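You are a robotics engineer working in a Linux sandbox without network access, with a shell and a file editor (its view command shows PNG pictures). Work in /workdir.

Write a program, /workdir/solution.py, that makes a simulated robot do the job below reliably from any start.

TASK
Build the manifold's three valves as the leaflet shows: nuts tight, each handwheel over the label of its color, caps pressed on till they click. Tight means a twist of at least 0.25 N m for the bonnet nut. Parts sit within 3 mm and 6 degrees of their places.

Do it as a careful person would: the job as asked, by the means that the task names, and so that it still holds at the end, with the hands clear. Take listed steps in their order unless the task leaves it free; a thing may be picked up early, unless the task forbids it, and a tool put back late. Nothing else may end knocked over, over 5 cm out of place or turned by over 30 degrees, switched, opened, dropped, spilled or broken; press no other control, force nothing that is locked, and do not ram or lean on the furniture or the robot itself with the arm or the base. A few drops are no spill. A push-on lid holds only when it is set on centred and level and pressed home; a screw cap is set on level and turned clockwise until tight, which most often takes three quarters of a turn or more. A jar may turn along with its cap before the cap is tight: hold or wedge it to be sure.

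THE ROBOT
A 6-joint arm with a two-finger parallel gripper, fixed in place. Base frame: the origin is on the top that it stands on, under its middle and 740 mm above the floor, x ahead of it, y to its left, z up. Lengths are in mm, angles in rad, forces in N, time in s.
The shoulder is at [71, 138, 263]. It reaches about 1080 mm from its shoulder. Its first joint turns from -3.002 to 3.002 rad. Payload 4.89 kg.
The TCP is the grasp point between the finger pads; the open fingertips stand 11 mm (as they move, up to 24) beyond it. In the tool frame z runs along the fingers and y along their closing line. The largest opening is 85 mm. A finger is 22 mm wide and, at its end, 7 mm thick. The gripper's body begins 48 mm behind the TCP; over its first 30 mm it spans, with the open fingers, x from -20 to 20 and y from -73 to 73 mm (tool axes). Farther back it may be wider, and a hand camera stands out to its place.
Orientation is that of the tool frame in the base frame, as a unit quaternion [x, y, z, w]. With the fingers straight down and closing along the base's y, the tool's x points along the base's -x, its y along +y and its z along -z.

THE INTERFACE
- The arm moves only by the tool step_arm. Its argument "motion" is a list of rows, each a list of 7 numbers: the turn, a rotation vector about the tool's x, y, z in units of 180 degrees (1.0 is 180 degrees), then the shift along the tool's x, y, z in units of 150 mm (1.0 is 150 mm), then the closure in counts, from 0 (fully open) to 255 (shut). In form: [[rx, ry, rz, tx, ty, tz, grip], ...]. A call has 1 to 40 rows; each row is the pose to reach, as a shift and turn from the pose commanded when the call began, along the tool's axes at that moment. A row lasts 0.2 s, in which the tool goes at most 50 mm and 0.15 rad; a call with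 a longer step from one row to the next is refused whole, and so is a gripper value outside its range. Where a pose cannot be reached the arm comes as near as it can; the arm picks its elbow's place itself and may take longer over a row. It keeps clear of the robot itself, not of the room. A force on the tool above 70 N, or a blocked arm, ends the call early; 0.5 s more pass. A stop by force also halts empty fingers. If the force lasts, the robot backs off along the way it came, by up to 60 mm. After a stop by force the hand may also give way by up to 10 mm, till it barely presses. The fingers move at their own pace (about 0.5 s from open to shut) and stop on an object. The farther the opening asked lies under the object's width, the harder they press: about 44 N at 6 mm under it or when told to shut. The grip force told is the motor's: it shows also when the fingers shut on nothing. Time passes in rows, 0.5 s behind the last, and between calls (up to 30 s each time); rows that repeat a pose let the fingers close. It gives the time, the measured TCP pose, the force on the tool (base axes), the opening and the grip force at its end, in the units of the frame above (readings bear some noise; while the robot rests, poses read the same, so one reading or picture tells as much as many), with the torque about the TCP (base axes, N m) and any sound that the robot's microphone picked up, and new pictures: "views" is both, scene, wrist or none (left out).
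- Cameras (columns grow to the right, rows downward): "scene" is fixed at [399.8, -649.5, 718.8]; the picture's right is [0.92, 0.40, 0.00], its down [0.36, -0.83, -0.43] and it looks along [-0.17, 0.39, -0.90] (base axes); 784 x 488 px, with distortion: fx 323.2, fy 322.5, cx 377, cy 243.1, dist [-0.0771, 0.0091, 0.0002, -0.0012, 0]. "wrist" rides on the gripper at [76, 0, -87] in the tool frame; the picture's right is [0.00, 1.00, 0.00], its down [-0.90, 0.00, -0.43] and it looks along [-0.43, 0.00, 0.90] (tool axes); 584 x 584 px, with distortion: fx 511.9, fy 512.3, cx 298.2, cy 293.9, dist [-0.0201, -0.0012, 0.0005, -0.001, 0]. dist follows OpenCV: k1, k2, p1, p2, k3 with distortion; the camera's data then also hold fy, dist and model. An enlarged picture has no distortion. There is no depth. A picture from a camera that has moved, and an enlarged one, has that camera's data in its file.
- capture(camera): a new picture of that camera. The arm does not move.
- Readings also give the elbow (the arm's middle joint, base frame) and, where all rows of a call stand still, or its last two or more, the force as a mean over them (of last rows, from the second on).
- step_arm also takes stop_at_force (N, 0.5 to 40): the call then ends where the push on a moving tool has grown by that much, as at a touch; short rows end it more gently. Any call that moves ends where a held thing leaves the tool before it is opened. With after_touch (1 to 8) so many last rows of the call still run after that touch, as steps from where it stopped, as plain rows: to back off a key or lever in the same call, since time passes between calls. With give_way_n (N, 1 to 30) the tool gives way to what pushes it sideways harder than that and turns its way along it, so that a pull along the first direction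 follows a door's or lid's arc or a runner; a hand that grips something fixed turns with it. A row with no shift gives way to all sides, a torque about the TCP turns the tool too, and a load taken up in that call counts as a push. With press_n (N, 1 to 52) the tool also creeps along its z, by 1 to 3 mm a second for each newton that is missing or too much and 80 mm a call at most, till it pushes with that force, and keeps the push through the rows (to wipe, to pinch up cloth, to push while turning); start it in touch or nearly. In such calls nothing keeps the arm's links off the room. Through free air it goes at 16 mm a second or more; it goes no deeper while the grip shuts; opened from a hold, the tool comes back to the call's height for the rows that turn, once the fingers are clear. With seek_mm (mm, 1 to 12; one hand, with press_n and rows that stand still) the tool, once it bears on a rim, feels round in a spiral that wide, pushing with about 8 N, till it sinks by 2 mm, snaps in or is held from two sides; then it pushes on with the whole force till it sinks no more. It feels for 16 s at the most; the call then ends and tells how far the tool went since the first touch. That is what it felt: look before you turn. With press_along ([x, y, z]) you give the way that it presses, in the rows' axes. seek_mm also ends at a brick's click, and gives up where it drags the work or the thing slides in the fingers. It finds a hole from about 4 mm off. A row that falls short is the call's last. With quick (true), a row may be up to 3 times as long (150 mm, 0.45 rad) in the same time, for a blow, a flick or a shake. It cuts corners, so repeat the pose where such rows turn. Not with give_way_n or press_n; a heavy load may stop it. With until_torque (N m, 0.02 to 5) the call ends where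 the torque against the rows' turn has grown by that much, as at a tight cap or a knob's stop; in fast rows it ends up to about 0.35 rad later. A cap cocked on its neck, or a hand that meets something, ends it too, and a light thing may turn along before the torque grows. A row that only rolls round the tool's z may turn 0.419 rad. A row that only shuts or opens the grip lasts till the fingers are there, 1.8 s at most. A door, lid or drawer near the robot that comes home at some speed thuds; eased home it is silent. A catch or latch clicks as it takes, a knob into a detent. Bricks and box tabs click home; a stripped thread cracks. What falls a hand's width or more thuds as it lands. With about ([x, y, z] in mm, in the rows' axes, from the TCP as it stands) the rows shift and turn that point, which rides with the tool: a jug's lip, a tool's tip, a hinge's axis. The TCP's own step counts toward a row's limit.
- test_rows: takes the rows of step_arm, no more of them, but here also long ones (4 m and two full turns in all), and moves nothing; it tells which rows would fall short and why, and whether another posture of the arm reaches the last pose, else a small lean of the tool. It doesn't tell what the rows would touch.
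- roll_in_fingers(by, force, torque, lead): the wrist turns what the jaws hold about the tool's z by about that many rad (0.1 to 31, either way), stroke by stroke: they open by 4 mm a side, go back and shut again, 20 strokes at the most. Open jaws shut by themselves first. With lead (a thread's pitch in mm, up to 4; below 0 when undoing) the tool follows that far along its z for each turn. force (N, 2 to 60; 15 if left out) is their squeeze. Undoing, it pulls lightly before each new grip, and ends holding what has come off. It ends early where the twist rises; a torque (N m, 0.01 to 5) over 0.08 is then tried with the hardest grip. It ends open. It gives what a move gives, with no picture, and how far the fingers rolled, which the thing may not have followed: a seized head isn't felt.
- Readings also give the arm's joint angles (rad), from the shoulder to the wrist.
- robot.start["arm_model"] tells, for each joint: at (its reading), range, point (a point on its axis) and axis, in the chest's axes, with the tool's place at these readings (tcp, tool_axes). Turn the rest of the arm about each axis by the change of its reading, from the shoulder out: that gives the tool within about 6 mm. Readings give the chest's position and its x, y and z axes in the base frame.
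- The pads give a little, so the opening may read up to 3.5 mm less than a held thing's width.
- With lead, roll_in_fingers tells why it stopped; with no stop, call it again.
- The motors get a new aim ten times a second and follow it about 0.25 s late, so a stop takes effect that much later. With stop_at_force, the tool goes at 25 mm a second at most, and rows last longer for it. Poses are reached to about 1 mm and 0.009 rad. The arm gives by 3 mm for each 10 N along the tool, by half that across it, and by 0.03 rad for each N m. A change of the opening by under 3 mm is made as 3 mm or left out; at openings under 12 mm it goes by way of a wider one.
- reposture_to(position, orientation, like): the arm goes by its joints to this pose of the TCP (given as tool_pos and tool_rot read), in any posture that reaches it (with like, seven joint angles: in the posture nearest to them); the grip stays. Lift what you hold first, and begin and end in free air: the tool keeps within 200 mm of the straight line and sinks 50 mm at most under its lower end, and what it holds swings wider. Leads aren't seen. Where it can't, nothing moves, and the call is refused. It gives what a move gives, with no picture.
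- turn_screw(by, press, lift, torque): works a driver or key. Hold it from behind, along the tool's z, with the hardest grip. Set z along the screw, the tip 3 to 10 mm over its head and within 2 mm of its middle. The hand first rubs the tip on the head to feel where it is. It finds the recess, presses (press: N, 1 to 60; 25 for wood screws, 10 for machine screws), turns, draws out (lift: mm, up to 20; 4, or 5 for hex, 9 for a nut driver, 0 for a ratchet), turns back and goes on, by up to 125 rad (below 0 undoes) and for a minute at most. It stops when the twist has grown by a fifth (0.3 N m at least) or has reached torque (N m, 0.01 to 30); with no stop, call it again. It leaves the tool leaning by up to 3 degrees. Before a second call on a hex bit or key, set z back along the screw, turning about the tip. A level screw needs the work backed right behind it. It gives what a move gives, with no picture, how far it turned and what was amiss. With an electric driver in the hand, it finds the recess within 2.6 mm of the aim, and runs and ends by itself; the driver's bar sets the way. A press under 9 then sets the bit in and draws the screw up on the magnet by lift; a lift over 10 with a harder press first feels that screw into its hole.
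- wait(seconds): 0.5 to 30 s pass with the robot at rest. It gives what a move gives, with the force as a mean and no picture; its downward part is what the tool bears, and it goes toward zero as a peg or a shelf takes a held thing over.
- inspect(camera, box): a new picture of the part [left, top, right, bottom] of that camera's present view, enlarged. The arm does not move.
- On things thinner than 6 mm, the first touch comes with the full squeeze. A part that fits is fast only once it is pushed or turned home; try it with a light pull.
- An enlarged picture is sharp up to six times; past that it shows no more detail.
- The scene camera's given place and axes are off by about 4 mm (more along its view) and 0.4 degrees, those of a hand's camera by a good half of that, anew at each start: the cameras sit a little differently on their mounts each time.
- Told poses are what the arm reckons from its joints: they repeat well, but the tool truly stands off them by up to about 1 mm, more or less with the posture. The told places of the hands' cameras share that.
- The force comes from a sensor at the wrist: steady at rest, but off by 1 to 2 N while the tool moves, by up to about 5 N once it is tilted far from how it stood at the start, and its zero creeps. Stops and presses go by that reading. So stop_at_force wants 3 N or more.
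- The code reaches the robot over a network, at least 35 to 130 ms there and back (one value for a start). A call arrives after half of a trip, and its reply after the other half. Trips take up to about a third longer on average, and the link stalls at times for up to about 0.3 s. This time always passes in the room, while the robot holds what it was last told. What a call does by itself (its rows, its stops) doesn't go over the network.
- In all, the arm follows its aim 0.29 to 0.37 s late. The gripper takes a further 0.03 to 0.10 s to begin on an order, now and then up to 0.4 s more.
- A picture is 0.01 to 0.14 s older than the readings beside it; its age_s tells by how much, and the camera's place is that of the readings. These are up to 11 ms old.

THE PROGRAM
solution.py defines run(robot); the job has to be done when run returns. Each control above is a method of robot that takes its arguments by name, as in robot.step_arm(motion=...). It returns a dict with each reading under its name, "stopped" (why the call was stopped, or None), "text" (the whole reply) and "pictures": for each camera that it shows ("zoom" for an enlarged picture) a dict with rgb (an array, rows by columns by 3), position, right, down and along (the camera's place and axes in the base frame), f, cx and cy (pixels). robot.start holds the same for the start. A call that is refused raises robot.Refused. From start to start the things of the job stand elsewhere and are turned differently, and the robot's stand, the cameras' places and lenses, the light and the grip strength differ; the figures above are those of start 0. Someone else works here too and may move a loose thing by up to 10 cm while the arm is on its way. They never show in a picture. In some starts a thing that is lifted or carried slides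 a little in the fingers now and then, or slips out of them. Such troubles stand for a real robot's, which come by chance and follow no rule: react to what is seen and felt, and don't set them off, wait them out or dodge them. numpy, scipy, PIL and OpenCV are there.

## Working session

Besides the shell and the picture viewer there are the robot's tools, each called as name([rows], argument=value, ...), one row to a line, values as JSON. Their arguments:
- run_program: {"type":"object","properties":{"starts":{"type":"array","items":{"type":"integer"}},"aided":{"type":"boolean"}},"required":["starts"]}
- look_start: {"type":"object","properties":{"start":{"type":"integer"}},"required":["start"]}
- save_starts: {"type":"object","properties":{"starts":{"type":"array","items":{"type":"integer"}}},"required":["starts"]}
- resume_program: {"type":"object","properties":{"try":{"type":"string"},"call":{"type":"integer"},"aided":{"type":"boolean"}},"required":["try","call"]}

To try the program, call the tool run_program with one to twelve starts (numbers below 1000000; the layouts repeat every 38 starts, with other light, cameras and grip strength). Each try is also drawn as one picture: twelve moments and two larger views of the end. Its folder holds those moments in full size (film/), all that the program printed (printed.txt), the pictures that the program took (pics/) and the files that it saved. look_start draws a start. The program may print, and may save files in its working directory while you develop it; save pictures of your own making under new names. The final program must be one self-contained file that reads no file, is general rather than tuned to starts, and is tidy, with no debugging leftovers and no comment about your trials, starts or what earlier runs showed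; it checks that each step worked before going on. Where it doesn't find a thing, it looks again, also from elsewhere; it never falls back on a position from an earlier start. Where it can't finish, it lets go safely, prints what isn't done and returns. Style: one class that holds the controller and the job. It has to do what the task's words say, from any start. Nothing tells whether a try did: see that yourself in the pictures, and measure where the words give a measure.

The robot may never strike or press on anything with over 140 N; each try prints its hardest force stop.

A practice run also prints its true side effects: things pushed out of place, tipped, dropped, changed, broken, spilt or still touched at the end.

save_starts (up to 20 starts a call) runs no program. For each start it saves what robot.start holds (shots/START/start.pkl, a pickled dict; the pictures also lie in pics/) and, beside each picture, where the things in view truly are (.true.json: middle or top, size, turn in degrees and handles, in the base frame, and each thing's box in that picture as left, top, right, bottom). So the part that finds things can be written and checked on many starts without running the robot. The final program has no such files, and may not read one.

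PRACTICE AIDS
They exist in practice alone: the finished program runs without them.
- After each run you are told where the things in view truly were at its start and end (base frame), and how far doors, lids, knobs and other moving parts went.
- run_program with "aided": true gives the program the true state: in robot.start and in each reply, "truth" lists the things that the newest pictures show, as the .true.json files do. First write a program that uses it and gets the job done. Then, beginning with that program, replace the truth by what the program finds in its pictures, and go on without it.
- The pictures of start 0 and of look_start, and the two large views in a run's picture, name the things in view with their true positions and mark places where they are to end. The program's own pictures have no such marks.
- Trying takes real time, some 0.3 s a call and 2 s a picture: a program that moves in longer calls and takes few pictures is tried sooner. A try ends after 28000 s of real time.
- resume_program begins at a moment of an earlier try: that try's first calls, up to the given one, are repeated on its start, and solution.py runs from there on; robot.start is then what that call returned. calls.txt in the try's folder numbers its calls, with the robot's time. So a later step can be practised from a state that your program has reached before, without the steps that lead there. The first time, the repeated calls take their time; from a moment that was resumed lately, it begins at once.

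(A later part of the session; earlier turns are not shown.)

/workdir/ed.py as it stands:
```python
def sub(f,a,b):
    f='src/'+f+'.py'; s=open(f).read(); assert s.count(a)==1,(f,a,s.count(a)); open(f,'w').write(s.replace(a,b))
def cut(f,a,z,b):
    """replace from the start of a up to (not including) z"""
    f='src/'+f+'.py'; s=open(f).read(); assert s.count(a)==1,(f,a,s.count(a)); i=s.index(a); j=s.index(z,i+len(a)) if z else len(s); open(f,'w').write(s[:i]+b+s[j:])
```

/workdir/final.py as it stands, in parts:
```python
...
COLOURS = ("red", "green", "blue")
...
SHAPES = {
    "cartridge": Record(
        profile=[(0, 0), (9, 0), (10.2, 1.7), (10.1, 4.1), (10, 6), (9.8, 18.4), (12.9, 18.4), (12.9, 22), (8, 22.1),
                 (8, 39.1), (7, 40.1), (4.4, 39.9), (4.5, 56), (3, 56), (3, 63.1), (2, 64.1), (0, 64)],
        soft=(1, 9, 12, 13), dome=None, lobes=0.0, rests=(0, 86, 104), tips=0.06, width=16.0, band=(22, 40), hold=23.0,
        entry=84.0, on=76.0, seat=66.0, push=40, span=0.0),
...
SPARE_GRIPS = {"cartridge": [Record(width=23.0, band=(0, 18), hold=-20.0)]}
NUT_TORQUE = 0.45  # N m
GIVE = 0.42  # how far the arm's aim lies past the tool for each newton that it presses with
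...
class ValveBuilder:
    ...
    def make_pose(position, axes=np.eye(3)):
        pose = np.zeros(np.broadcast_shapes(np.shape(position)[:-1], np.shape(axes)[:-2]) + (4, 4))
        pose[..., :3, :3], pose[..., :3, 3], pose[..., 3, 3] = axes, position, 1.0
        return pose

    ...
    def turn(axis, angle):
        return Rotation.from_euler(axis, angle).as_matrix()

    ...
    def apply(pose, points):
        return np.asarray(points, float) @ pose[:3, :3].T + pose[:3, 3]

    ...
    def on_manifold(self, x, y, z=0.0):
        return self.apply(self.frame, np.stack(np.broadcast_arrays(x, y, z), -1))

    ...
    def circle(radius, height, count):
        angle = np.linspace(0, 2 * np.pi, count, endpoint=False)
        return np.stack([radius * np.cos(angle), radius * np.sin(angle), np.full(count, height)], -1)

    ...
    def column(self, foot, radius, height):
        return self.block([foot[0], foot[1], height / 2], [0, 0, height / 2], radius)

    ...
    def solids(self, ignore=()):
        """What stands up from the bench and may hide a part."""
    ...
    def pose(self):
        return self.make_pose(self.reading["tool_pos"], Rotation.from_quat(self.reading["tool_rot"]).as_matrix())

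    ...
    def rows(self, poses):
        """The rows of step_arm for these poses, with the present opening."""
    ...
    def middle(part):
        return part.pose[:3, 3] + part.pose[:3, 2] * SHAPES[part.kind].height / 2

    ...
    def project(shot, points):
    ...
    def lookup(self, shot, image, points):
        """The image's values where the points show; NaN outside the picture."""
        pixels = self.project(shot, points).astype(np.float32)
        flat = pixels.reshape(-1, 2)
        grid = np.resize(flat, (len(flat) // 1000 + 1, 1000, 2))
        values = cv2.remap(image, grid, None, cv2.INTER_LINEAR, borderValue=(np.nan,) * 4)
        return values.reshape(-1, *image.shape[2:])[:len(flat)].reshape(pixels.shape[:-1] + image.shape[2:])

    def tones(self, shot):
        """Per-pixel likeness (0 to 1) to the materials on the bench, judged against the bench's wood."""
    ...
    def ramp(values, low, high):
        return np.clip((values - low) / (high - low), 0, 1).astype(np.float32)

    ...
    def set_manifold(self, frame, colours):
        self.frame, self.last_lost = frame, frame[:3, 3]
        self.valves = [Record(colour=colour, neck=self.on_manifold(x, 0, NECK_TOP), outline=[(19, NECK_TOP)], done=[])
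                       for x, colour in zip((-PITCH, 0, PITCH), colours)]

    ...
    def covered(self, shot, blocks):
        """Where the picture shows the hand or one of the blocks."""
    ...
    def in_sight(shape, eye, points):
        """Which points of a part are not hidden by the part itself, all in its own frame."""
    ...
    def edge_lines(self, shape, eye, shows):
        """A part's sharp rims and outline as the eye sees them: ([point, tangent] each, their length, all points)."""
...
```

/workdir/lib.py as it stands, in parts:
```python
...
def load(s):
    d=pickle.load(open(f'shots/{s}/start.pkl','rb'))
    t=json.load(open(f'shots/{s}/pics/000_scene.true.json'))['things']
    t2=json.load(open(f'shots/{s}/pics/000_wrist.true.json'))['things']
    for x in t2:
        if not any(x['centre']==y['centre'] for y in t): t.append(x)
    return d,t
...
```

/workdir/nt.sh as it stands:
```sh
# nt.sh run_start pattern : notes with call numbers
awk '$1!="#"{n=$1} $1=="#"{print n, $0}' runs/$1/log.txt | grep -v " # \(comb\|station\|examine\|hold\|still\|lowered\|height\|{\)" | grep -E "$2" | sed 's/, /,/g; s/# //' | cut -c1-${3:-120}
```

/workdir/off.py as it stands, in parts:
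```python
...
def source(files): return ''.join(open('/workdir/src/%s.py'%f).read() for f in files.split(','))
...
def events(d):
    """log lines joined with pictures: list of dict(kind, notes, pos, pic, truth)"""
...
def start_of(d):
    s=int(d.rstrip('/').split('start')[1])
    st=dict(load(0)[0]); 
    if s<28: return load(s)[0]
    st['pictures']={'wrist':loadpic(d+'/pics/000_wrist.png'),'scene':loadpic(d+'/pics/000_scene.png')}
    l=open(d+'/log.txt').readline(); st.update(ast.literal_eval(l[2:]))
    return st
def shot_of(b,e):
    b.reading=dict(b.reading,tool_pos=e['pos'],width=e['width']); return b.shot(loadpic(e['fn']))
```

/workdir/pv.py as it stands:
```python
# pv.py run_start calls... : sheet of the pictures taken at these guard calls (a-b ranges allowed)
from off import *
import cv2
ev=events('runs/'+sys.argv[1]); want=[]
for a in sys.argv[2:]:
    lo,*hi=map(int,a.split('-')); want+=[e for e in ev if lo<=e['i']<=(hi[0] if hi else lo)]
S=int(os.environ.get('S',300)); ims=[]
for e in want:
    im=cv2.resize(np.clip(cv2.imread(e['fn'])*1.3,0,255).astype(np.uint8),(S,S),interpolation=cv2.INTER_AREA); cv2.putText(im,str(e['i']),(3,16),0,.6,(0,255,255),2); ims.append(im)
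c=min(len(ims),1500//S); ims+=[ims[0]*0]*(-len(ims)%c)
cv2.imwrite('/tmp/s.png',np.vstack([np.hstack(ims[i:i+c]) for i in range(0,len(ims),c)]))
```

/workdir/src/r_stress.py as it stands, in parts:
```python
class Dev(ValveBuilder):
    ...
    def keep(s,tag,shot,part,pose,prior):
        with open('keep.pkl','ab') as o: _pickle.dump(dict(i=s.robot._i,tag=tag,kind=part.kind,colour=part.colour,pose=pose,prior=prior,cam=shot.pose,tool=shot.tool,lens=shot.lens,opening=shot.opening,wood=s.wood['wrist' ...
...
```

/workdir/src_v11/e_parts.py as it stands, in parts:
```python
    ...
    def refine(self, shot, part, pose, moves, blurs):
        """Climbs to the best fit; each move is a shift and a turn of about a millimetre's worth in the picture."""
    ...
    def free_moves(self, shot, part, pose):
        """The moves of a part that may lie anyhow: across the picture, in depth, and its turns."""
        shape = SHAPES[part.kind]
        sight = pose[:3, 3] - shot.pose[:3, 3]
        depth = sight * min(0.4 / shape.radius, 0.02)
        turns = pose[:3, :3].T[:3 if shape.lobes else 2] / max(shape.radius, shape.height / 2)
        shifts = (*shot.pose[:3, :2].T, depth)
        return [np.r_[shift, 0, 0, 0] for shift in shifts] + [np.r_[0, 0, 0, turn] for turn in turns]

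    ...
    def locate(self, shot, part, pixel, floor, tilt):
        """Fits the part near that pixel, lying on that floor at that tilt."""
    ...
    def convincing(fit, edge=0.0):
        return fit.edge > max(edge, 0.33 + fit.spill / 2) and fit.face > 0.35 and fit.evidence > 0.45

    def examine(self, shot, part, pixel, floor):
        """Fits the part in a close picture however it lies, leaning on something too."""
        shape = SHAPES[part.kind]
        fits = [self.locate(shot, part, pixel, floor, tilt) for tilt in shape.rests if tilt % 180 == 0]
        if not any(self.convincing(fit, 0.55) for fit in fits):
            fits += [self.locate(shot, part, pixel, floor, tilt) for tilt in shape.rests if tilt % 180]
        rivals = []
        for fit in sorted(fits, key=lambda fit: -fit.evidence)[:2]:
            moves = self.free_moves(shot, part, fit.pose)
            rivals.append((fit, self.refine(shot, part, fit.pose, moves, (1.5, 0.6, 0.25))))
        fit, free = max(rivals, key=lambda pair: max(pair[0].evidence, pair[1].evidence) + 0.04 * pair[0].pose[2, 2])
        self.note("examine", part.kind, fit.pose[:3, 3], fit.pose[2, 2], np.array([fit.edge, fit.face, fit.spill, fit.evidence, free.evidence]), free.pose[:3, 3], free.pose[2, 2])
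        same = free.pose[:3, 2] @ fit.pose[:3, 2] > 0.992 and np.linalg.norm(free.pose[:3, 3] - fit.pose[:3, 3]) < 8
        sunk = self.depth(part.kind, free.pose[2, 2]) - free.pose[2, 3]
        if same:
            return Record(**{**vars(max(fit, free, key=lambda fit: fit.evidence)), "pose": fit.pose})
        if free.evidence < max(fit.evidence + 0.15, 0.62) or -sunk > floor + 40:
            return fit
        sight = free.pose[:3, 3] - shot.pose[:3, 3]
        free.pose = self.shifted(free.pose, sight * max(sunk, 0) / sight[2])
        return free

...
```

View /tmp/s.png

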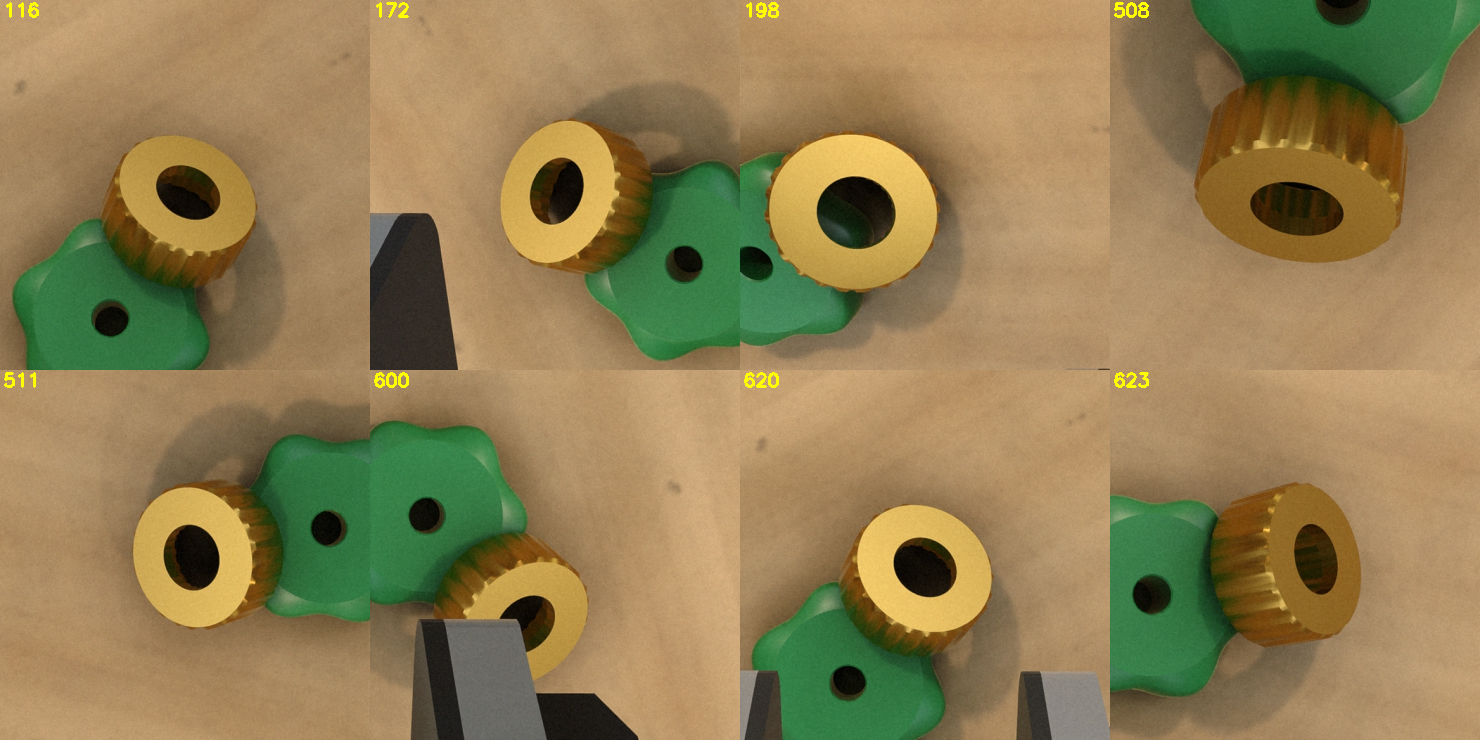

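```bash
cd /workdir && cp -r src src_v12 && cat > /tmp/e.py <<'E'
from ed import *
cut('e_parts','''        shape = SHAPES[part.kind]
        fits = [self.locate(shot, part, pixel, floor, tilt) for tilt in shape.rests if tilt % 180 == 0]''','''        self.note("examine"''','''        rests, fits = SHAPES[part.kind].rests, []
        for tilts in ([tilt for tilt in rests if tilt % 180 == 0], [tilt for tilt in rests if tilt % 180]):
            if not any(self.convincing(fit, 0.55) for fit in fits):
                fits += [self.locate(shot, part, pixel, floor, tilt) for tilt in tilts]
        rivals = self.freed(shot, part, fits)
        if any(fit.face > 0.6 for fit in fits) and not any(self.convincing(free, 0.5) for _, free in rivals):
            rivals += self.freed(shot, part, [self.locate(shot, part, pixel, floor, tilt) for tilt in PROPPED])
        fit, free = max(rivals, key=lambda pair: max(pair[0].evidence, pair[1].evidence) + 0.04 * pair[0].pose[2, 2])
''')
sub('e_parts','''    def examine(self''','''    def freed(self, shot, part, fits):
        """The best two fits, each with what it becomes when the part may lie anyhow."""
        return [(fit, self.refine(shot, part, fit.pose, self.free_moves(shot, part, fit.pose), (1.5, 0.6, 0.25)))
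                for fit in sorted(fits, key=lambda fit: -fit.evidence)[:2]]

    def examine(self''')
sub('a_head','''NUT_TORQUE =''','''PROPPED = (28, 56, 124, 152)  # tilts, in degrees, to try for a part that leans on something
NUT_TORQUE =''')
E
cat ed.py; PYTHONPATH=. python3 /tmp/e.py; sed -n '/def freed/,/def axis_turned/p' src/e_parts.py
cat > t35.py <<'E'
from off import *
import cv2,time
exec(source('a_head,b_arm,c_cam,d_fit,e_room,e_parts,e_watch,f_job'))
d='runs/'+sys.argv[1]; kind=sys.argv[2]; mid=np.array(eval(sys.argv[3]),float)
class Rb: start=start_of(d)
class B(ValveBuilder):
    def note(s,*a): pass
b=B(Rb)
ks=[]
with open(d+'/keep.pkl','rb') as f:
    while True:
        try: ks.append(pickle.load(f))
        except EOFError: break
b.camera=np.linalg.inv(ks[-1]['tool'])@ks[-1]['cam']; b.wood['wrist']=ks[-1]['wood']
ev={e['i']:e for e in events(d)}
for i in map(int,sys.argv[4:]):
    shot=shot_of(b,ev[i]); part=Record(kind=kind,colour=None); t=time.time()
    f=b.examine(shot,part,b.project(shot,mid),0); part.pose=f.pose
    print(i,np.round(b.middle(part),1),np.round(f.pose[:3,2],2),np.round([f.edge,f.face,f.spill,f.evidence],2),b.convincing(f),round(time.time()-t,1))
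E
python3 t35.py 048_start36 nut "(271,-411,17)" 116 172 198 508 511 542 545 553 593 600 617 620 623 671 679
```

```text
def sub(f,a,b):
    f='src/'+f+'.py'; s=open(f).read(); assert s.count(a)==1,(f,a,s.count(a)); open(f,'w').write(s.replace(a,b))
def cut(f,a,z,b):
    """replace from the start of a up to (not including) z"""
    f='src/'+f+'.py'; s=open(f).read(); assert s.count(a)==1,(f,a,s.count(a)); i=s.index(a); j=s.index(z,i+len(a)) if z else len(s); open(f,'w').write(s[:i]+b+s[j:])
    def freed(self, shot, part, fits):
        """The best two fits, each with what it becomes when the part may lie anyhow."""
        return [(fit, self.refine(shot, part, fit.pose, self.free_moves(shot, part, fit.pose), (1.5, 0.6, 0.25)))
                for fit in sorted(fits, key=lambda fit: -fit.evidence)[:2]]

    def examine(self, shot, part, pixel, floor):
        """Fits the part in a close picture however it lies, leaning on something too."""
        rests, fits = SHAPES[part.kind].rests, []
        for tilts in ([tilt for tilt in rests if tilt % 180 == 0], [tilt for tilt in rests if tilt % 180]):
            if not any(self.convincing(fit, 0.55) for fit in fits):
                fits += [self.locate(shot, part, pixel, floor, tilt) for tilt in tilts]
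        rivals = self.freed(shot, part, fits)
        if any(fit.face > 0.6 for fit in fits) and not any(self.convincing(free, 0.5) for _, free in rivals):
            rivals += self.freed(shot, part, [self.locate(shot, part, pixel, floor, tilt) for tilt in PROPPED])
        fit, free = max(rivals, key=lambda pair: max(pair[0].evidence, pair[1].evidence) + 0.04 * pair[0].pose[2, 2])
        self.note("examine", part.kind, fit.pose[:3, 3], fit.pose[2, 2], np.array([fit.edge, fit.face, fit.spill, fit.evidence, free.evidence]), free.pose[:3, 3], free.pose[2, 2])
        same = free.pose[:3, 2] @ fit.pose[:3, 2] > 0.992 and np.linalg.norm(free.pose[:3, 3] - fit.pose[:3, 3]) < 8
        sunk = self.depth(part.kind, free.pose[2, 2]) - free.pose[2, 3]
        if same:
            return Record(**{**vars(max(fit, free, key=lambda fit: fit.evidence)), "pose": fit.pose})
        if free.evidence < max(fit.evidence + 0.15, 0.62) or -sunk > floor + 40:
            return fit
        sight = free.pose[:3, 3] - shot.pose[:3, 3]
        free.pose = self.shifted(free.pose, sight * max(sunk, 0) / sight[2])
        return free

    def axis_turned(self, old, new):
116 [ 271.6 -410.9   15.9] [ 0.44 -0.15  0.88] [0.51 0.94 0.   0.8 ] True 2.8
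172 [ 271.8 -411.    15.9] [ 0.46 -0.09  0.88] [0.65 0.9  0.   0.93] True 2.9
198 [ 272.3 -412.4   18.3] [0.41 0.02 0.91] [0.66 0.87 0.   0.86] True 0.9
508 [ 271.6 -410.9   15.9] [ 0.45 -0.14  0.88] [0.64 0.99 0.   0.94] True 3.0
511 [ 271.6 -411.3   15.9] [ 0.44 -0.15  0.88] [0.69 0.68 0.   0.84] True 2.9
542 [ 271.3 -411.6   15.9] [ 0.45 -0.13  0.88] [0.69 0.72 0.   0.86] True 2.8
545 [ 271.8 -411.1   15.9] [ 0.45 -0.14  0.88] [0.6  0.84 0.   0.83] True 2.8
553 [ 271.2 -411.6   15.9] [ 0.45 -0.12  0.88] [0.69 0.8  0.   0.91] True 2.6
593 [ 265.6 -400.4   19.2] [ 0.75 -0.67  0.  ] [0.14 0.7  0.07 0.25] False 2.7
600 [ 272.  -411.5   15.9] [ 0.43 -0.18  0.88] [0.65 0.88 0.   0.68] True 2.5
617 [ 271.3 -411.7   15.9] [ 0.45 -0.15  0.88] [0.59 0.98 0.   0.9 ] True 2.7
620 [ 271.3 -411.1   15.9] [ 0.44 -0.17  0.88] [0.68 0.72 0.   0.86] True 2.9
623 [ 270.4 -410.6   18.3] [ 0.53 -0.16  0.83] [0.6  0.99 0.   0.89] True 2.8
671 [ 272.5 -411.5   15.9] [ 0.45 -0.12  0.88] [0.68 0.79 0.   0.75] True 2.7
679 [ 271.8 -411.1   15.9] [ 0.45 -0.12  0.88] [0.67 1.   0.02 0.74] True 2.5
```

```bash
cd /workdir && cat t31.py; grep -E "^# (necks|calib)" runs/048_start2/log.txt | tail -1; sh nt.sh 048_start2 "cover|STRESS" | head -40; python3 - <<'E'
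import pickle
L=pickle.load(open('/workdir/lay.pkl','rb')); print(type(L), len(L)); k=list(L)[2] if isinstance(L,dict) else 2; print(str(L[k])[:900])
E
```

```text
from off import *
import cv2
from multiprocessing import Pool
def cls(dir):
    g={}; exec(''.join(open('%s/%s.py'%(dir,f)).read() for f in 'a_head,b_arm,c_cam,d_fit,e_room,e_parts,e_watch,f_job'.split(',')),g)
    return type('B',(g['ValveBuilder'],),{'note':lambda s,*a:None}),g
(Old,g0),(New,g)=cls(sys.argv[1]),cls('src'); Record=g['Record']
def one(d):
    class Rb: start=start_of(d)
    bs=[Old(Rb),New(Rb)]; fn={e['i']:e['fn'] for e in events(d)}; ks=[]; out=[]
    with open(d+'/keep.pkl','rb') as f:
        while True:
            try: ks.append(pickle.load(f))
            except EOFError: break
    for n,k in enumerate(ks):
        if k['i'] not in fn or k['tag']!='hold' or (k['kind']!='cartridge' and k['pose'][2,2]>0.99 and n%5): continue
        res=[]
        for b in bs:
            sh=b.shot(loadpic(fn[k['i']])); sh.pose,sh.tool,sh.opening=k['cam'],k['tool'],k['opening']; b.wood['wrist']=k['wood']
            p=Record(kind=k['kind'],colour=k['colour'],pose=k['prior'])
            if k['tag']=='hover':
                b.held=None; fl=k['pose'][2,3]-b.depth(p.kind,k['pose'][2,2]); fl=min((0,14,18),key=lambda v:abs(v-fl))
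                f=b.examine(sh,p,b.project(sh,b.middle(p)),fl); res.append((f.pose,f.edge,f.evidence))
            else:
                b.held=p; p.in_hand=np.linalg.inv(sh.tool)@k['prior']; a,c=b.fit_hold(sh,p); f=a if c.evidence<a.evidence+.06 else c; res.append((f.pose,f.edge,f.evidence))
        out.append((d[5:],k['i'],k['tag'],k['kind'],k['pose'][2,2],(res[1][0]-res[0][0])[:3,3]@k['tool'][:3,:3],np.degrees(np.arccos(min(1,res[0][0][:3,2]@res[1][0][:3,2]))),res[0][1:],res[1][1:]))
    return out
if __name__=='__main__':
    ds=sorted(glob.glob('runs/042_*')+glob.glob('runs/039_*'))
    R=sum(Pool(2).map(one,ds),[]); pickle.dump(R,open('/tmp/R.pkl','wb'))
    for tag in('hover','hold'):
        for kind in g['SHAPES']:
            for up in (True,False):
                r=[x for x in R if x[2]==tag and x[3]==kind and (x[4]>.99)==up]
                if r: print(tag,kind,'up' if up else 'lying',len(r),'mean',np.round(np.median([x[5] for x in r],0),2),'p90',np.round(np.percentile([np.linalg.norm(x[5]) for x in r],90),2),np.round(np.mean([x[7] for x in r],0),2),np.round(np.mean([x[8] for x in r],0),2))
    for x in R:
        if np.linalg.norm(x[5])>1.2 or x[6]>8: print(*x[:4],round(x[4],2),np.round(x[5],1),round(x[6]),np.round(x[7],2),np.round(x[8],2))
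# necks [[261.69, -685.78, 84.0], [194.5, -618.79, 84.0], [127.25, -551.65, 84.0]]
59 identify cover [197.53,-384.77,0.2] 1.0 [0.76,1.0,0.0,1.08]
64 identify cover [32.61,-626.49,0.2] 1.0 [0.73,1.0,0.0,1.04]
65 identify cover [-252.9,-596.9,0.2] 1.0 [0.69,0.93,0.0,0.95]
82 parts 15 wheel wheel cover cartridge cap cover cover wheel cartridge cap nut nut nut cartridge cap
92 STRESS drop cartridge [291.8,-575.5,177.8]
106 STRESS drop nut [218.5,-413.0,162.8]
121 STRESS drop cover [365.0,-598.7,131.4]
126 identify cover [219.44,-570.03,37.74] -1.0 [0.84,0.97,0.0,1.24]
136 STRESS drop wheel [353.0,-631.5,174.8]
150 STRESS drop cap [250.7,-480.5,141.6]
164 STRESS drop cap [372.3,-621.5,175.7]
168 STRESSED wheel1 wheel1 cartridge1 cap1 cover1 cover1 nut1 nut1 cartridge1 cartridge0 nut1 cartridge0 cover-1 wheel1 
489 pick cover [219.44,-570.03,37.74] -1.0
493 REPLAN cover [219.44,-570.03,37.74] [217.3,-574.51,14.2] 1.0
493 pick cover [32.61,-626.49,0.2] 1.0
512 pick cover [-252.9,-596.9,0.2] 1.0
533 identify cover [391.92,-506.0,0.2] 1.0 [0.84,1.0,0.0,1.05]
533 pick cover [391.92,-506.0,0.2] 1.0
552 pick cover [217.3,-574.51,14.2] 1.0
555 REPLAN cover [217.3,-574.51,14.2] [219.16,-568.81,35.85] -1.0
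555 pick cover [219.16,-568.81,35.85] -1.0
558 REPLAN cover [219.16,-568.81,35.85] [216.3,-572.61,14.2] 1.0
558 pick cover [216.3,-572.61,14.2] 1.0
561 REPLAN cover [216.3,-572.61,14.2] [218.97,-568.82,35.85] -1.0
561 pick cover [218.97,-568.82,35.85] -1.0
561 NOWAY cover [218.97,-568.82,35.85]
564 identify cover [218.8,-569.99,36.61] -1.0 [0.73,0.98,0.0,1.15]
564 pick cover [218.8,-569.99,36.61] -1.0
564 NOWAY cover [218.8,-569.99,36.61]
567 identify cover [218.9,-570.1,36.74] -1.0 [0.73,0.98,0.0,1.15]
<class 'dict'> 28
(array([ 220.68213054, -589.242644  ,    8.        ]), np.float64(2.3494654450807646), np.float64(10.187055724284098))
```

```bash
cd /workdir && S=370 python3 pv.py 048_start2 126 493 555 558 561 564; grep -n -A3 "^\(493\|555\|558\|561\) " runs/048_start2/log.txt | grep examine; python3 t35.py 048_start2 cover "(217,-580,23)" 126 493 555 558 561 564 567
```

```text
701-# examine cover [217.3, -574.51, 14.2] 1.0 [0.25, 0.52, 0.04, 0.25, 0.51] [216.12, -575.02, 12.25] 1.0
791-# examine cover [219.16, -568.81, 35.85] -1.0 [0.39, 0.77, 0.0, 0.57, 1.0] [218.94, -569.81, 35.87] -1.0
798-# examine cover [216.3, -572.61, 14.2] 1.0 [0.3, 0.75, 0.0, 0.45, 0.64] [215.18, -574.48, 11.12] 1.0
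805-# examine cover [218.97, -568.82, 35.85] -1.0 [0.41, 0.77, 0.0, 0.6, 0.97] [218.84, -569.73, 36.03] -1.0
126 [ 219.4 -569.    26.3] [ 0.01  0.09 -1.  ] [0.85 0.97 0.   1.24] True 0.8
493 [ 204.8 -604.2   11.1] [0. 0. 1.] [0.21 0.71 0.   0.35] False 2.5
555 [ 218.4 -569.5   23.7] [ 0.    0.06 -1.  ] [0.66 0.76 0.04 0.86] True 0.8
558 [ 206.6 -592.5   11.1] [0. 0. 1.] [0.18 0.89 0.   0.43] False 2.6
561 [ 213.  -573.4   10.9] [ 0.  0. -1.] [0.45 0.83 0.   0.67] True 3.0
564 [ 219.  -569.1   25.7] [ 0.02  0.08 -1.  ] [0.73 0.98 0.   1.15] True 1.0
567 [ 219.1 -569.2   25.9] [ 0.02  0.08 -1.  ] [0.73 0.98 0.   1.14] True 1.0
```

View /tmp/s.png

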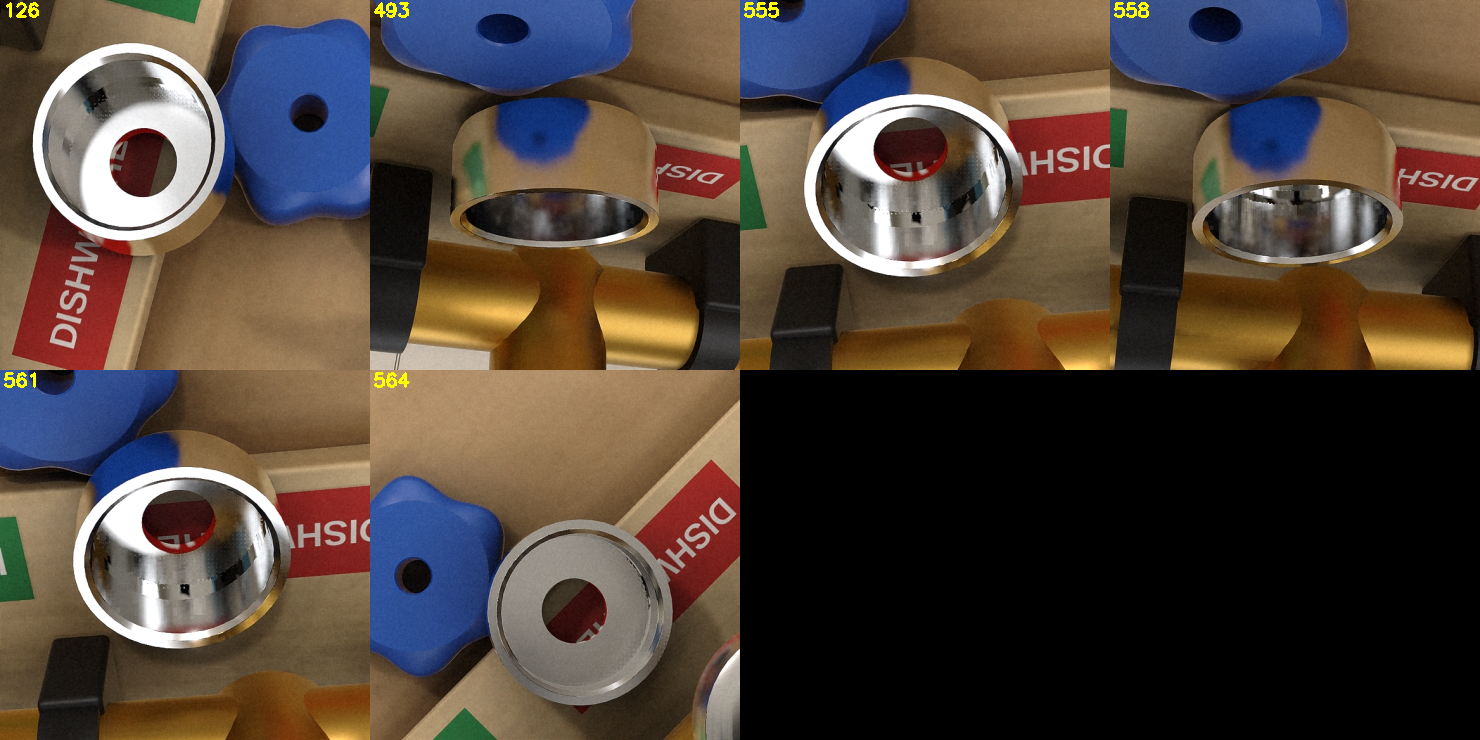

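```bash
cd /workdir && cat > t36.py <<'E'
from off import *
import cv2,time
exec(source('a_head,b_arm,c_cam,d_fit,e_room,e_parts,e_watch,f_job'))
d='runs/048_start2'
class Rb: start=start_of(d)
class B(ValveBuilder):
    def note(s,*a): pass
b=B(Rb)
ks=[]
with open(d+'/keep.pkl','rb') as f:
    while True:
        try: ks.append(pickle.load(f))
        except EOFError: break
b.camera=np.linalg.inv(ks[-1]['tool'])@ks[-1]['cam']; b.wood['wrist']=ks[-1]['wood']
ev={e['i']:e for e in events(d)}; ims=[]
def show(t,f): print('  ',t,np.round(f.pose[:3,3],1),np.round(f.pose[:3,2],2),np.round([f.edge,f.face,f.spill,f.evidence],2))
for k in ks:
    if k['i'] not in (493,558): continue
    shot=shot_of(b,ev[k['i']]); part=Record(kind='cover',colour=None,pose=k['prior']); print(k['i'],np.round(k['prior'][:3,3],1))
    fs=[b.refine(shot,part,part.pose,np.eye(6)[:2],(1.0,.5,.25)),b.refine(shot,part,part.pose,b.free_moves(shot,part,part.pose),(1.5,.6,.25)),b.examine(shot,part,b.project(shot,b.middle(part)),14)]
    for t,f in zip(('xy','free','examine'),fs):
        show(t,f)
        im=np.ascontiguousarray(shot.rgb[...,::-1]).astype(np.uint8)
        eye=b.apply(np.linalg.inv(f.pose),shot.pose[:3,3]); sh=SHAPES['cover']
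        lines=b.edge_lines(sh,eye,lambda p:b.in_sight(sh,eye,p))[0]
        for p in b.project(shot,b.apply(f.pose,lines[:,0])): cv2.circle(im,tuple(np.int32(p)),2,(0,0,255),-1)
        ims.append(cv2.resize(im[100:480,100:480],(380,380)))
cv2.imwrite('/tmp/s.png',np.vstack([np.hstack(ims[:3]),np.hstack(ims[3:])]))
E
python3 t36.py
```

```text
493 [ 219.4 -570.    37.7]
   xy [ 220.3 -566.3   37.7] [ 0.01  0.08 -1.  ] [0.38 0.04 0.   0.1 ]
   free [ 217.4 -573.6   32.7] [ 0.04  0.14 -0.99] [0.46 0.56 0.   0.49]
   examine [ 217.3 -574.5   14.2] [0. 0. 1.] [0.43 0.69 0.04 0.51]
558 [ 219.2 -568.8   35.9]
   xy [ 218.8 -570.1   35.9] [ 0. -0. -1.] [0.29 0.37 0.   0.21]
   free [ 219.9 -565.9   39.6] [-0.05  0.06 -1.  ] [0.33 0.5  0.02 0.32]
   examine [ 216.3 -572.6   14.2] [0. 0. 1.] [0.44 0.85 0.   0.64]
```

View /tmp/s.png

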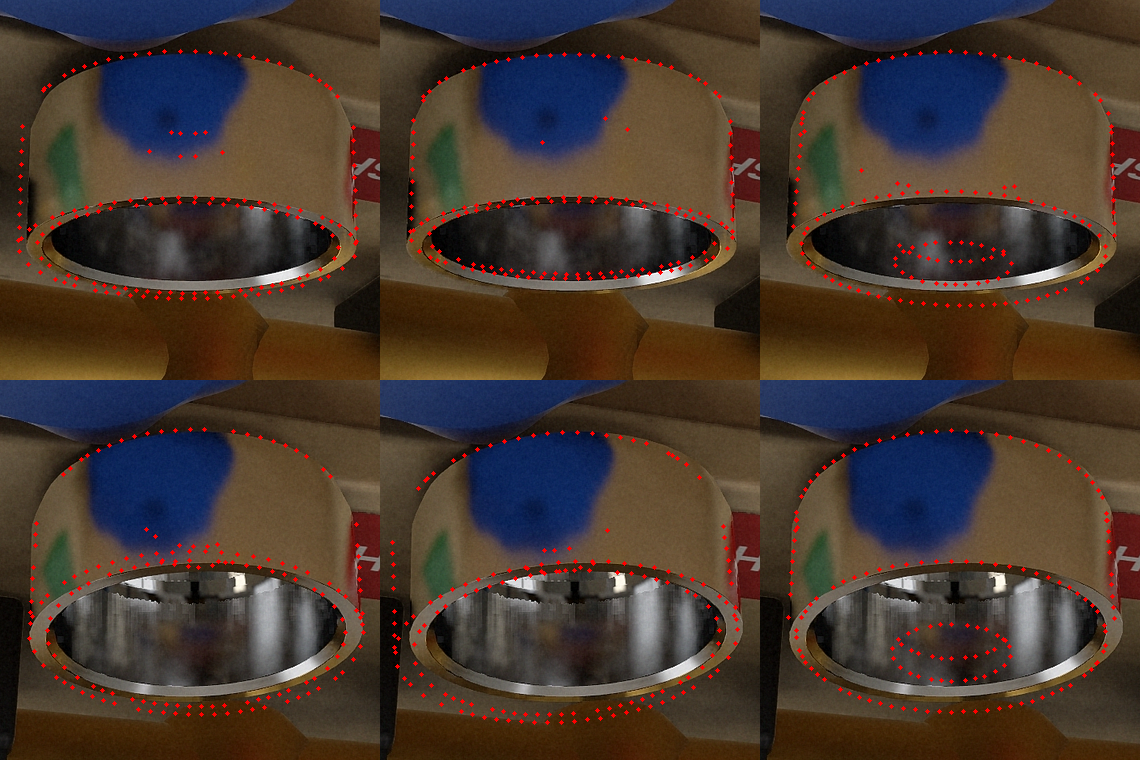

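```bash
cd /workdir && python3 - <<'E'
import cv2,glob,numpy as np
ims=[cv2.imread(sorted(glob.glob('runs/048_start%d/pics/*wrist.png'%s))[-1]) for s in (23,31)]
cv2.imwrite('/tmp/s.png',np.clip(np.hstack(ims)*1.3,0,255).astype(np.uint8))
E
grep -hE "^# necks" runs/048_start23/log.txt runs/048_start31/log.txt | sed -n '2p;4p'
```

```text
# necks [[520.08, -300.53, 84.01], [425.09, -300.42, 84.01], [330.03, -300.35, 84.01]]
# necks [[261.38, -614.79, 84.01], [194.21, -547.75, 84.01], [127.05, -480.45, 84.01]]
```

View /tmp/s.png

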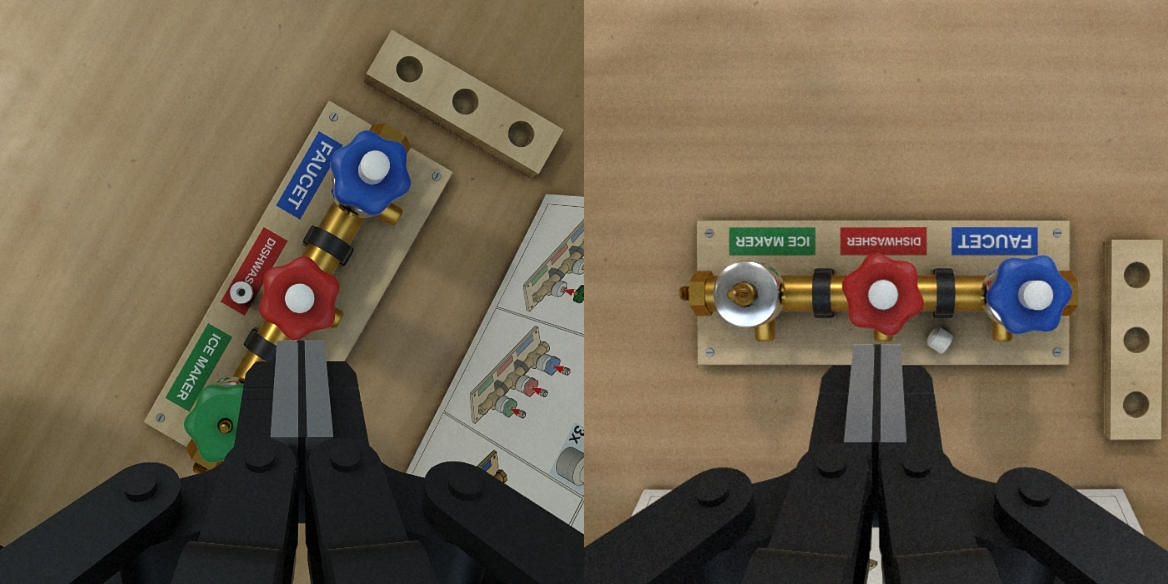

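```bash
cd /workdir && cat > t37.py <<'E'
from off import *
import cv2,time
exec(source('a_head,b_arm,c_cam,d_fit,e_room,e_parts,e_watch,f_job'))
def setup(d):
    class Rb: start=start_of(d)
    class B(ValveBuilder):
        def note(s,*a): pass
    b=B(Rb); ks=[]
    with open(d+'/keep.pkl','rb') as f:
        while True:
            try: ks.append(pickle.load(f))
            except EOFError: break
    b.camera=np.linalg.inv(ks[-1]['tool'])@ks[-1]['cam']; b.wood['wrist']=ks[-1]['wood']
    n=np.array(ast.literal_eval([l for l in open(d+'/log.txt') if l.startswith('# necks')][-1][8:]))
    al=n[2]-n[0]; b.set_manifold(b.make_pose([*n[1,:2],0],b.turn('z',np.arctan2(al[1],al[0]))),COLOURS)
    return b
if __name__=='__main__':
  for d in sys.argv[1:]:
    d='runs/'+d; b=setup(d); rows=[]
    for e in events(d):
        if 'zoom' in e['fn']: continue
        sh=shot_of(b,e); g=b.tones(sh)['grey']
        pts=b.on_manifold(*np.meshgrid(np.arange(-135,136,1.),np.arange(-56,-31,1.)),14)
        hid=b.covered(sh,b.solids()+[b.column(v.neck,30,140) for v in b.valves]).astype(np.float32)
        v=b.lookup(sh,np.where(hid>0,np.float32(np.nan),g),pts)
        if np.isfinite(v).mean()<0.3: continue
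        dist=np.linalg.norm(b.frame[:3,3]-sh.pose[:3,3])
        bl=cv2.GaussianBlur(np.nan_to_num(v),(0,0),3)
        cap=np.linalg.norm(pts[...,:2]-[404,-257],axis=-1)<20
        rows.append((e['i'],round(dist),round(float(bl[~cap].max()),2),round(float(bl[cap].max()),2) if cap.any() and np.isfinite(v[cap]).mean()>.8 else None))
    print(d,' '.join('%d:%d/%.2f/%s'%r for r in rows))
E
python3 t37.py 048_start23 049_start76 049_start80 049_start86
```

```text
runs/048_start23 2:498/0.85/None 4:501/0.62/None 14:518/0.86/0.0 56:494/0.62/None 84:520/0.83/0.0 99:444/0.77/0.0 114:462/0.78/None 145:461/0.66/0.0 150:246/0.47/None 162:431/0.78/0.99 176:478/0.77/0.99 408:517/0.77/None 542:528/0.79/None 561:530/0.76/None 591:473/0.60/None 613:515/0.86/None 647:503/0.75/None 651:453/0.73/0.9 678:418/0.76/None 712:450/0.84/None
runs/049_start76 3:501/0.95/None 5:585/0.85/None 15:520/0.96/None 57:584/0.84/None 84:517/0.95/None 108:276/0.83/None 329:497/0.92/None 366:497/0.92/None 461:451/0.95/None
runs/049_start80 2:498/0.95/None 14:516/0.94/None 56:587/0.85/None 85:519/0.94/None 87:263/0.75/None 310:462/0.91/None 348:464/0.82/None 458:450/0.93/None
runs/049_start86 2:808/0.93/None 4:588/0.73/None 14:521/0.87/None 56:585/0.74/None 86:518/0.89/None 245:481/0.82/None 488:450/0.86/None
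```

```bash
cd /workdir && cat > t38.py <<'E'
from t37 import *
for d in ['048_start23','049_start76','049_start80','049_start86','049_start83','049_start84','049_start87']:
    d='runs/'+d; b=setup(d); rows=[]; caps=[]
    for e in events(d):
        if 'zoom' in e['fn']: continue
        sh=shot_of(b,e); g=b.tones(sh)['grey']
        pts=b.on_manifold(*np.meshgrid(np.arange(-135,136,1.),np.arange(-56,-31,1.)),14)
        hid=b.covered(sh,b.solids()+[b.column(v.neck,30,140) for v in b.valves]).astype(np.float32)
        w=g*b.ramp(-(sh.cool-sh.warm),-0.95,-0.8)
        v=b.lookup(sh,np.where(hid>0,np.float32(np.nan),w),pts)
        if np.isfinite(v).mean()<0.3: continue
        bl=cv2.GaussianBlur(np.nan_to_num(v),(0,0),3)
        cap=np.linalg.norm(pts[...,:2]-[404,-257],axis=-1)<20
        rows.append('%.2f'%bl[~cap].max()+('/%.2f'%bl[cap].max() if cap.any() and np.isfinite(v[cap]).mean()>.8 and e['i']>150 else ''))
    tops=b.lookup(sh,sh.cool-sh.warm,np.array([[*v.neck[:2],138] for v in b.valves]))
    print(d,' '.join(rows),'cap tops',np.round(tops,2))
E
python3 t38.py
```

```text
runs/048_start23 0.63 0.62 0.65 0.62 0.63 0.61 0.57 0.61 0.47 0.61/0.99 0.58/0.99 0.57 0.59 0.57 0.60 0.62 0.58 0.59/0.90 0.57 0.63 cap tops [0.46 0.46 0.09]
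runs/049_start76 0.80 0.85 0.86 0.84 0.84 0.65 0.77 0.76 0.83 cap tops [0.47 0.47 0.46]
runs/049_start80 0.80 0.84 0.85 0.83 0.58 0.82 0.82 0.74 cap tops [0.45 0.45 0.46]
runs/049_start86 0.71 0.73 0.73 0.74 0.71 0.61 0.66 cap tops [0.5  0.5  0.51]
runs/049_start83 0.74 0.72 0.81 0.83 0.82 0.54 0.67 0.66 0.66 0.57 0.71 cap tops [0.49 0.48 0.48]
runs/049_start84 0.82 0.85 0.85 0.85 0.76 0.75 0.80 cap tops [0.43 0.42 0.43]
runs/049_start87 0.73 0.84 0.81 0.83 0.82 0.59 0.67 0.67 0.67 0.72 cap tops [0.43 0.44 0.44]
```

```bash
cd /workdir && sed -i 's/-0.95,-0.8)/-0.7,-0.58)/' t38.py && python3 t38.py
```

```text
runs/048_start23 0.63 0.62 0.65 0.62 0.63 0.61 0.34 0.61 0.47 0.61/0.99 0.26/0.99 0.31 0.26 0.22 0.60 0.26 0.28 0.59/0.90 0.28 0.63 cap tops [0.46 0.46 0.09]
runs/049_start76 0.78 0.85 0.86 0.84 0.84 0.63 0.40 0.38 0.77 cap tops [0.47 0.47 0.46]
runs/049_start80 0.79 0.84 0.85 0.83 0.54 0.82 0.82 0.74 cap tops [0.45 0.45 0.46]
runs/049_start86 0.71 0.73 0.73 0.74 0.71 0.27 0.66 cap tops [0.5  0.5  0.51]
runs/049_start83 0.74 0.72 0.81 0.83 0.82 0.48 0.67 0.23 0.52 0.34 0.71 cap tops [0.49 0.48 0.48]
runs/049_start84 0.79 0.85 0.85 0.85 0.48 0.47 0.77 cap tops [0.43 0.42 0.43]
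runs/049_start87 0.73 0.84 0.81 0.83 0.82 0.42 0.33 0.59 0.32 0.72 cap tops [0.43 0.44 0.44]
```

```bash
cd /workdir && sed -i 's/w=g\*b.ramp(-(sh.cool-sh.warm),-0.7,-0.58)/w=g*b.ramp(-np.hypot(sh.warm+0.17,sh.cool-0.29),-0.2,-0.12)/; s/tops=b.lookup(sh,sh.cool-sh.warm,/tops=b.lookup(sh,np.dstack([sh.warm,sh.cool]),/; s/np.round(tops,2))/np.round(tops[:2],2).tolist())/' t38.py && python3 t38.py
```

```text
runs/048_start23 0.33 0.08 0.27 0.07 0.36 0.33 0.29 0.25 0.28 0.33/0.99 0.30/0.99 0.31 0.35 0.32 0.11 0.28 0.36 0.34/0.89 0.37 0.33 cap tops [[-0.1899999976158142, 0.27000001072883606], [-0.1899999976158142, 0.27000001072883606]]
runs/049_start76 0.35 0.12 0.51 0.13 0.49 0.40 0.51 0.49 0.49 cap tops [[-0.18000000715255737, 0.2800000011920929], [-0.18000000715255737, 0.2800000011920929]]
runs/049_start80 0.40 0.42 0.09 0.42 0.43 0.43 0.21 0.43 cap tops [[-0.18000000715255737, 0.27000001072883606], [-0.18000000715255737, 0.27000001072883606]]
runs/049_start86 0.40 0.08 0.30 0.08 0.28 0.31 0.31 cap tops [[-0.20000000298023224, 0.30000001192092896], [-0.20000000298023224, 0.30000001192092896]]
runs/049_start83 0.28 0.15 0.30 0.11 0.36 0.38 0.37 0.34 0.38 0.40 0.34 cap tops [[-0.20000000298023224, 0.28999999165534973], [-0.1899999976158142, 0.28999999165534973]]
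runs/049_start84 0.46 0.53 0.10 0.53 0.56 0.55 0.49 cap tops [[-0.18000000715255737, 0.25], [-0.18000000715255737, 0.25]]
runs/049_start87 0.34 0.20 0.49 0.14 0.45 0.46 0.41 0.44 0.42 0.43 cap tops [[-0.17000000178813934, 0.25999999046325684], [-0.17000000178813934, 0.27000001072883606]]
```

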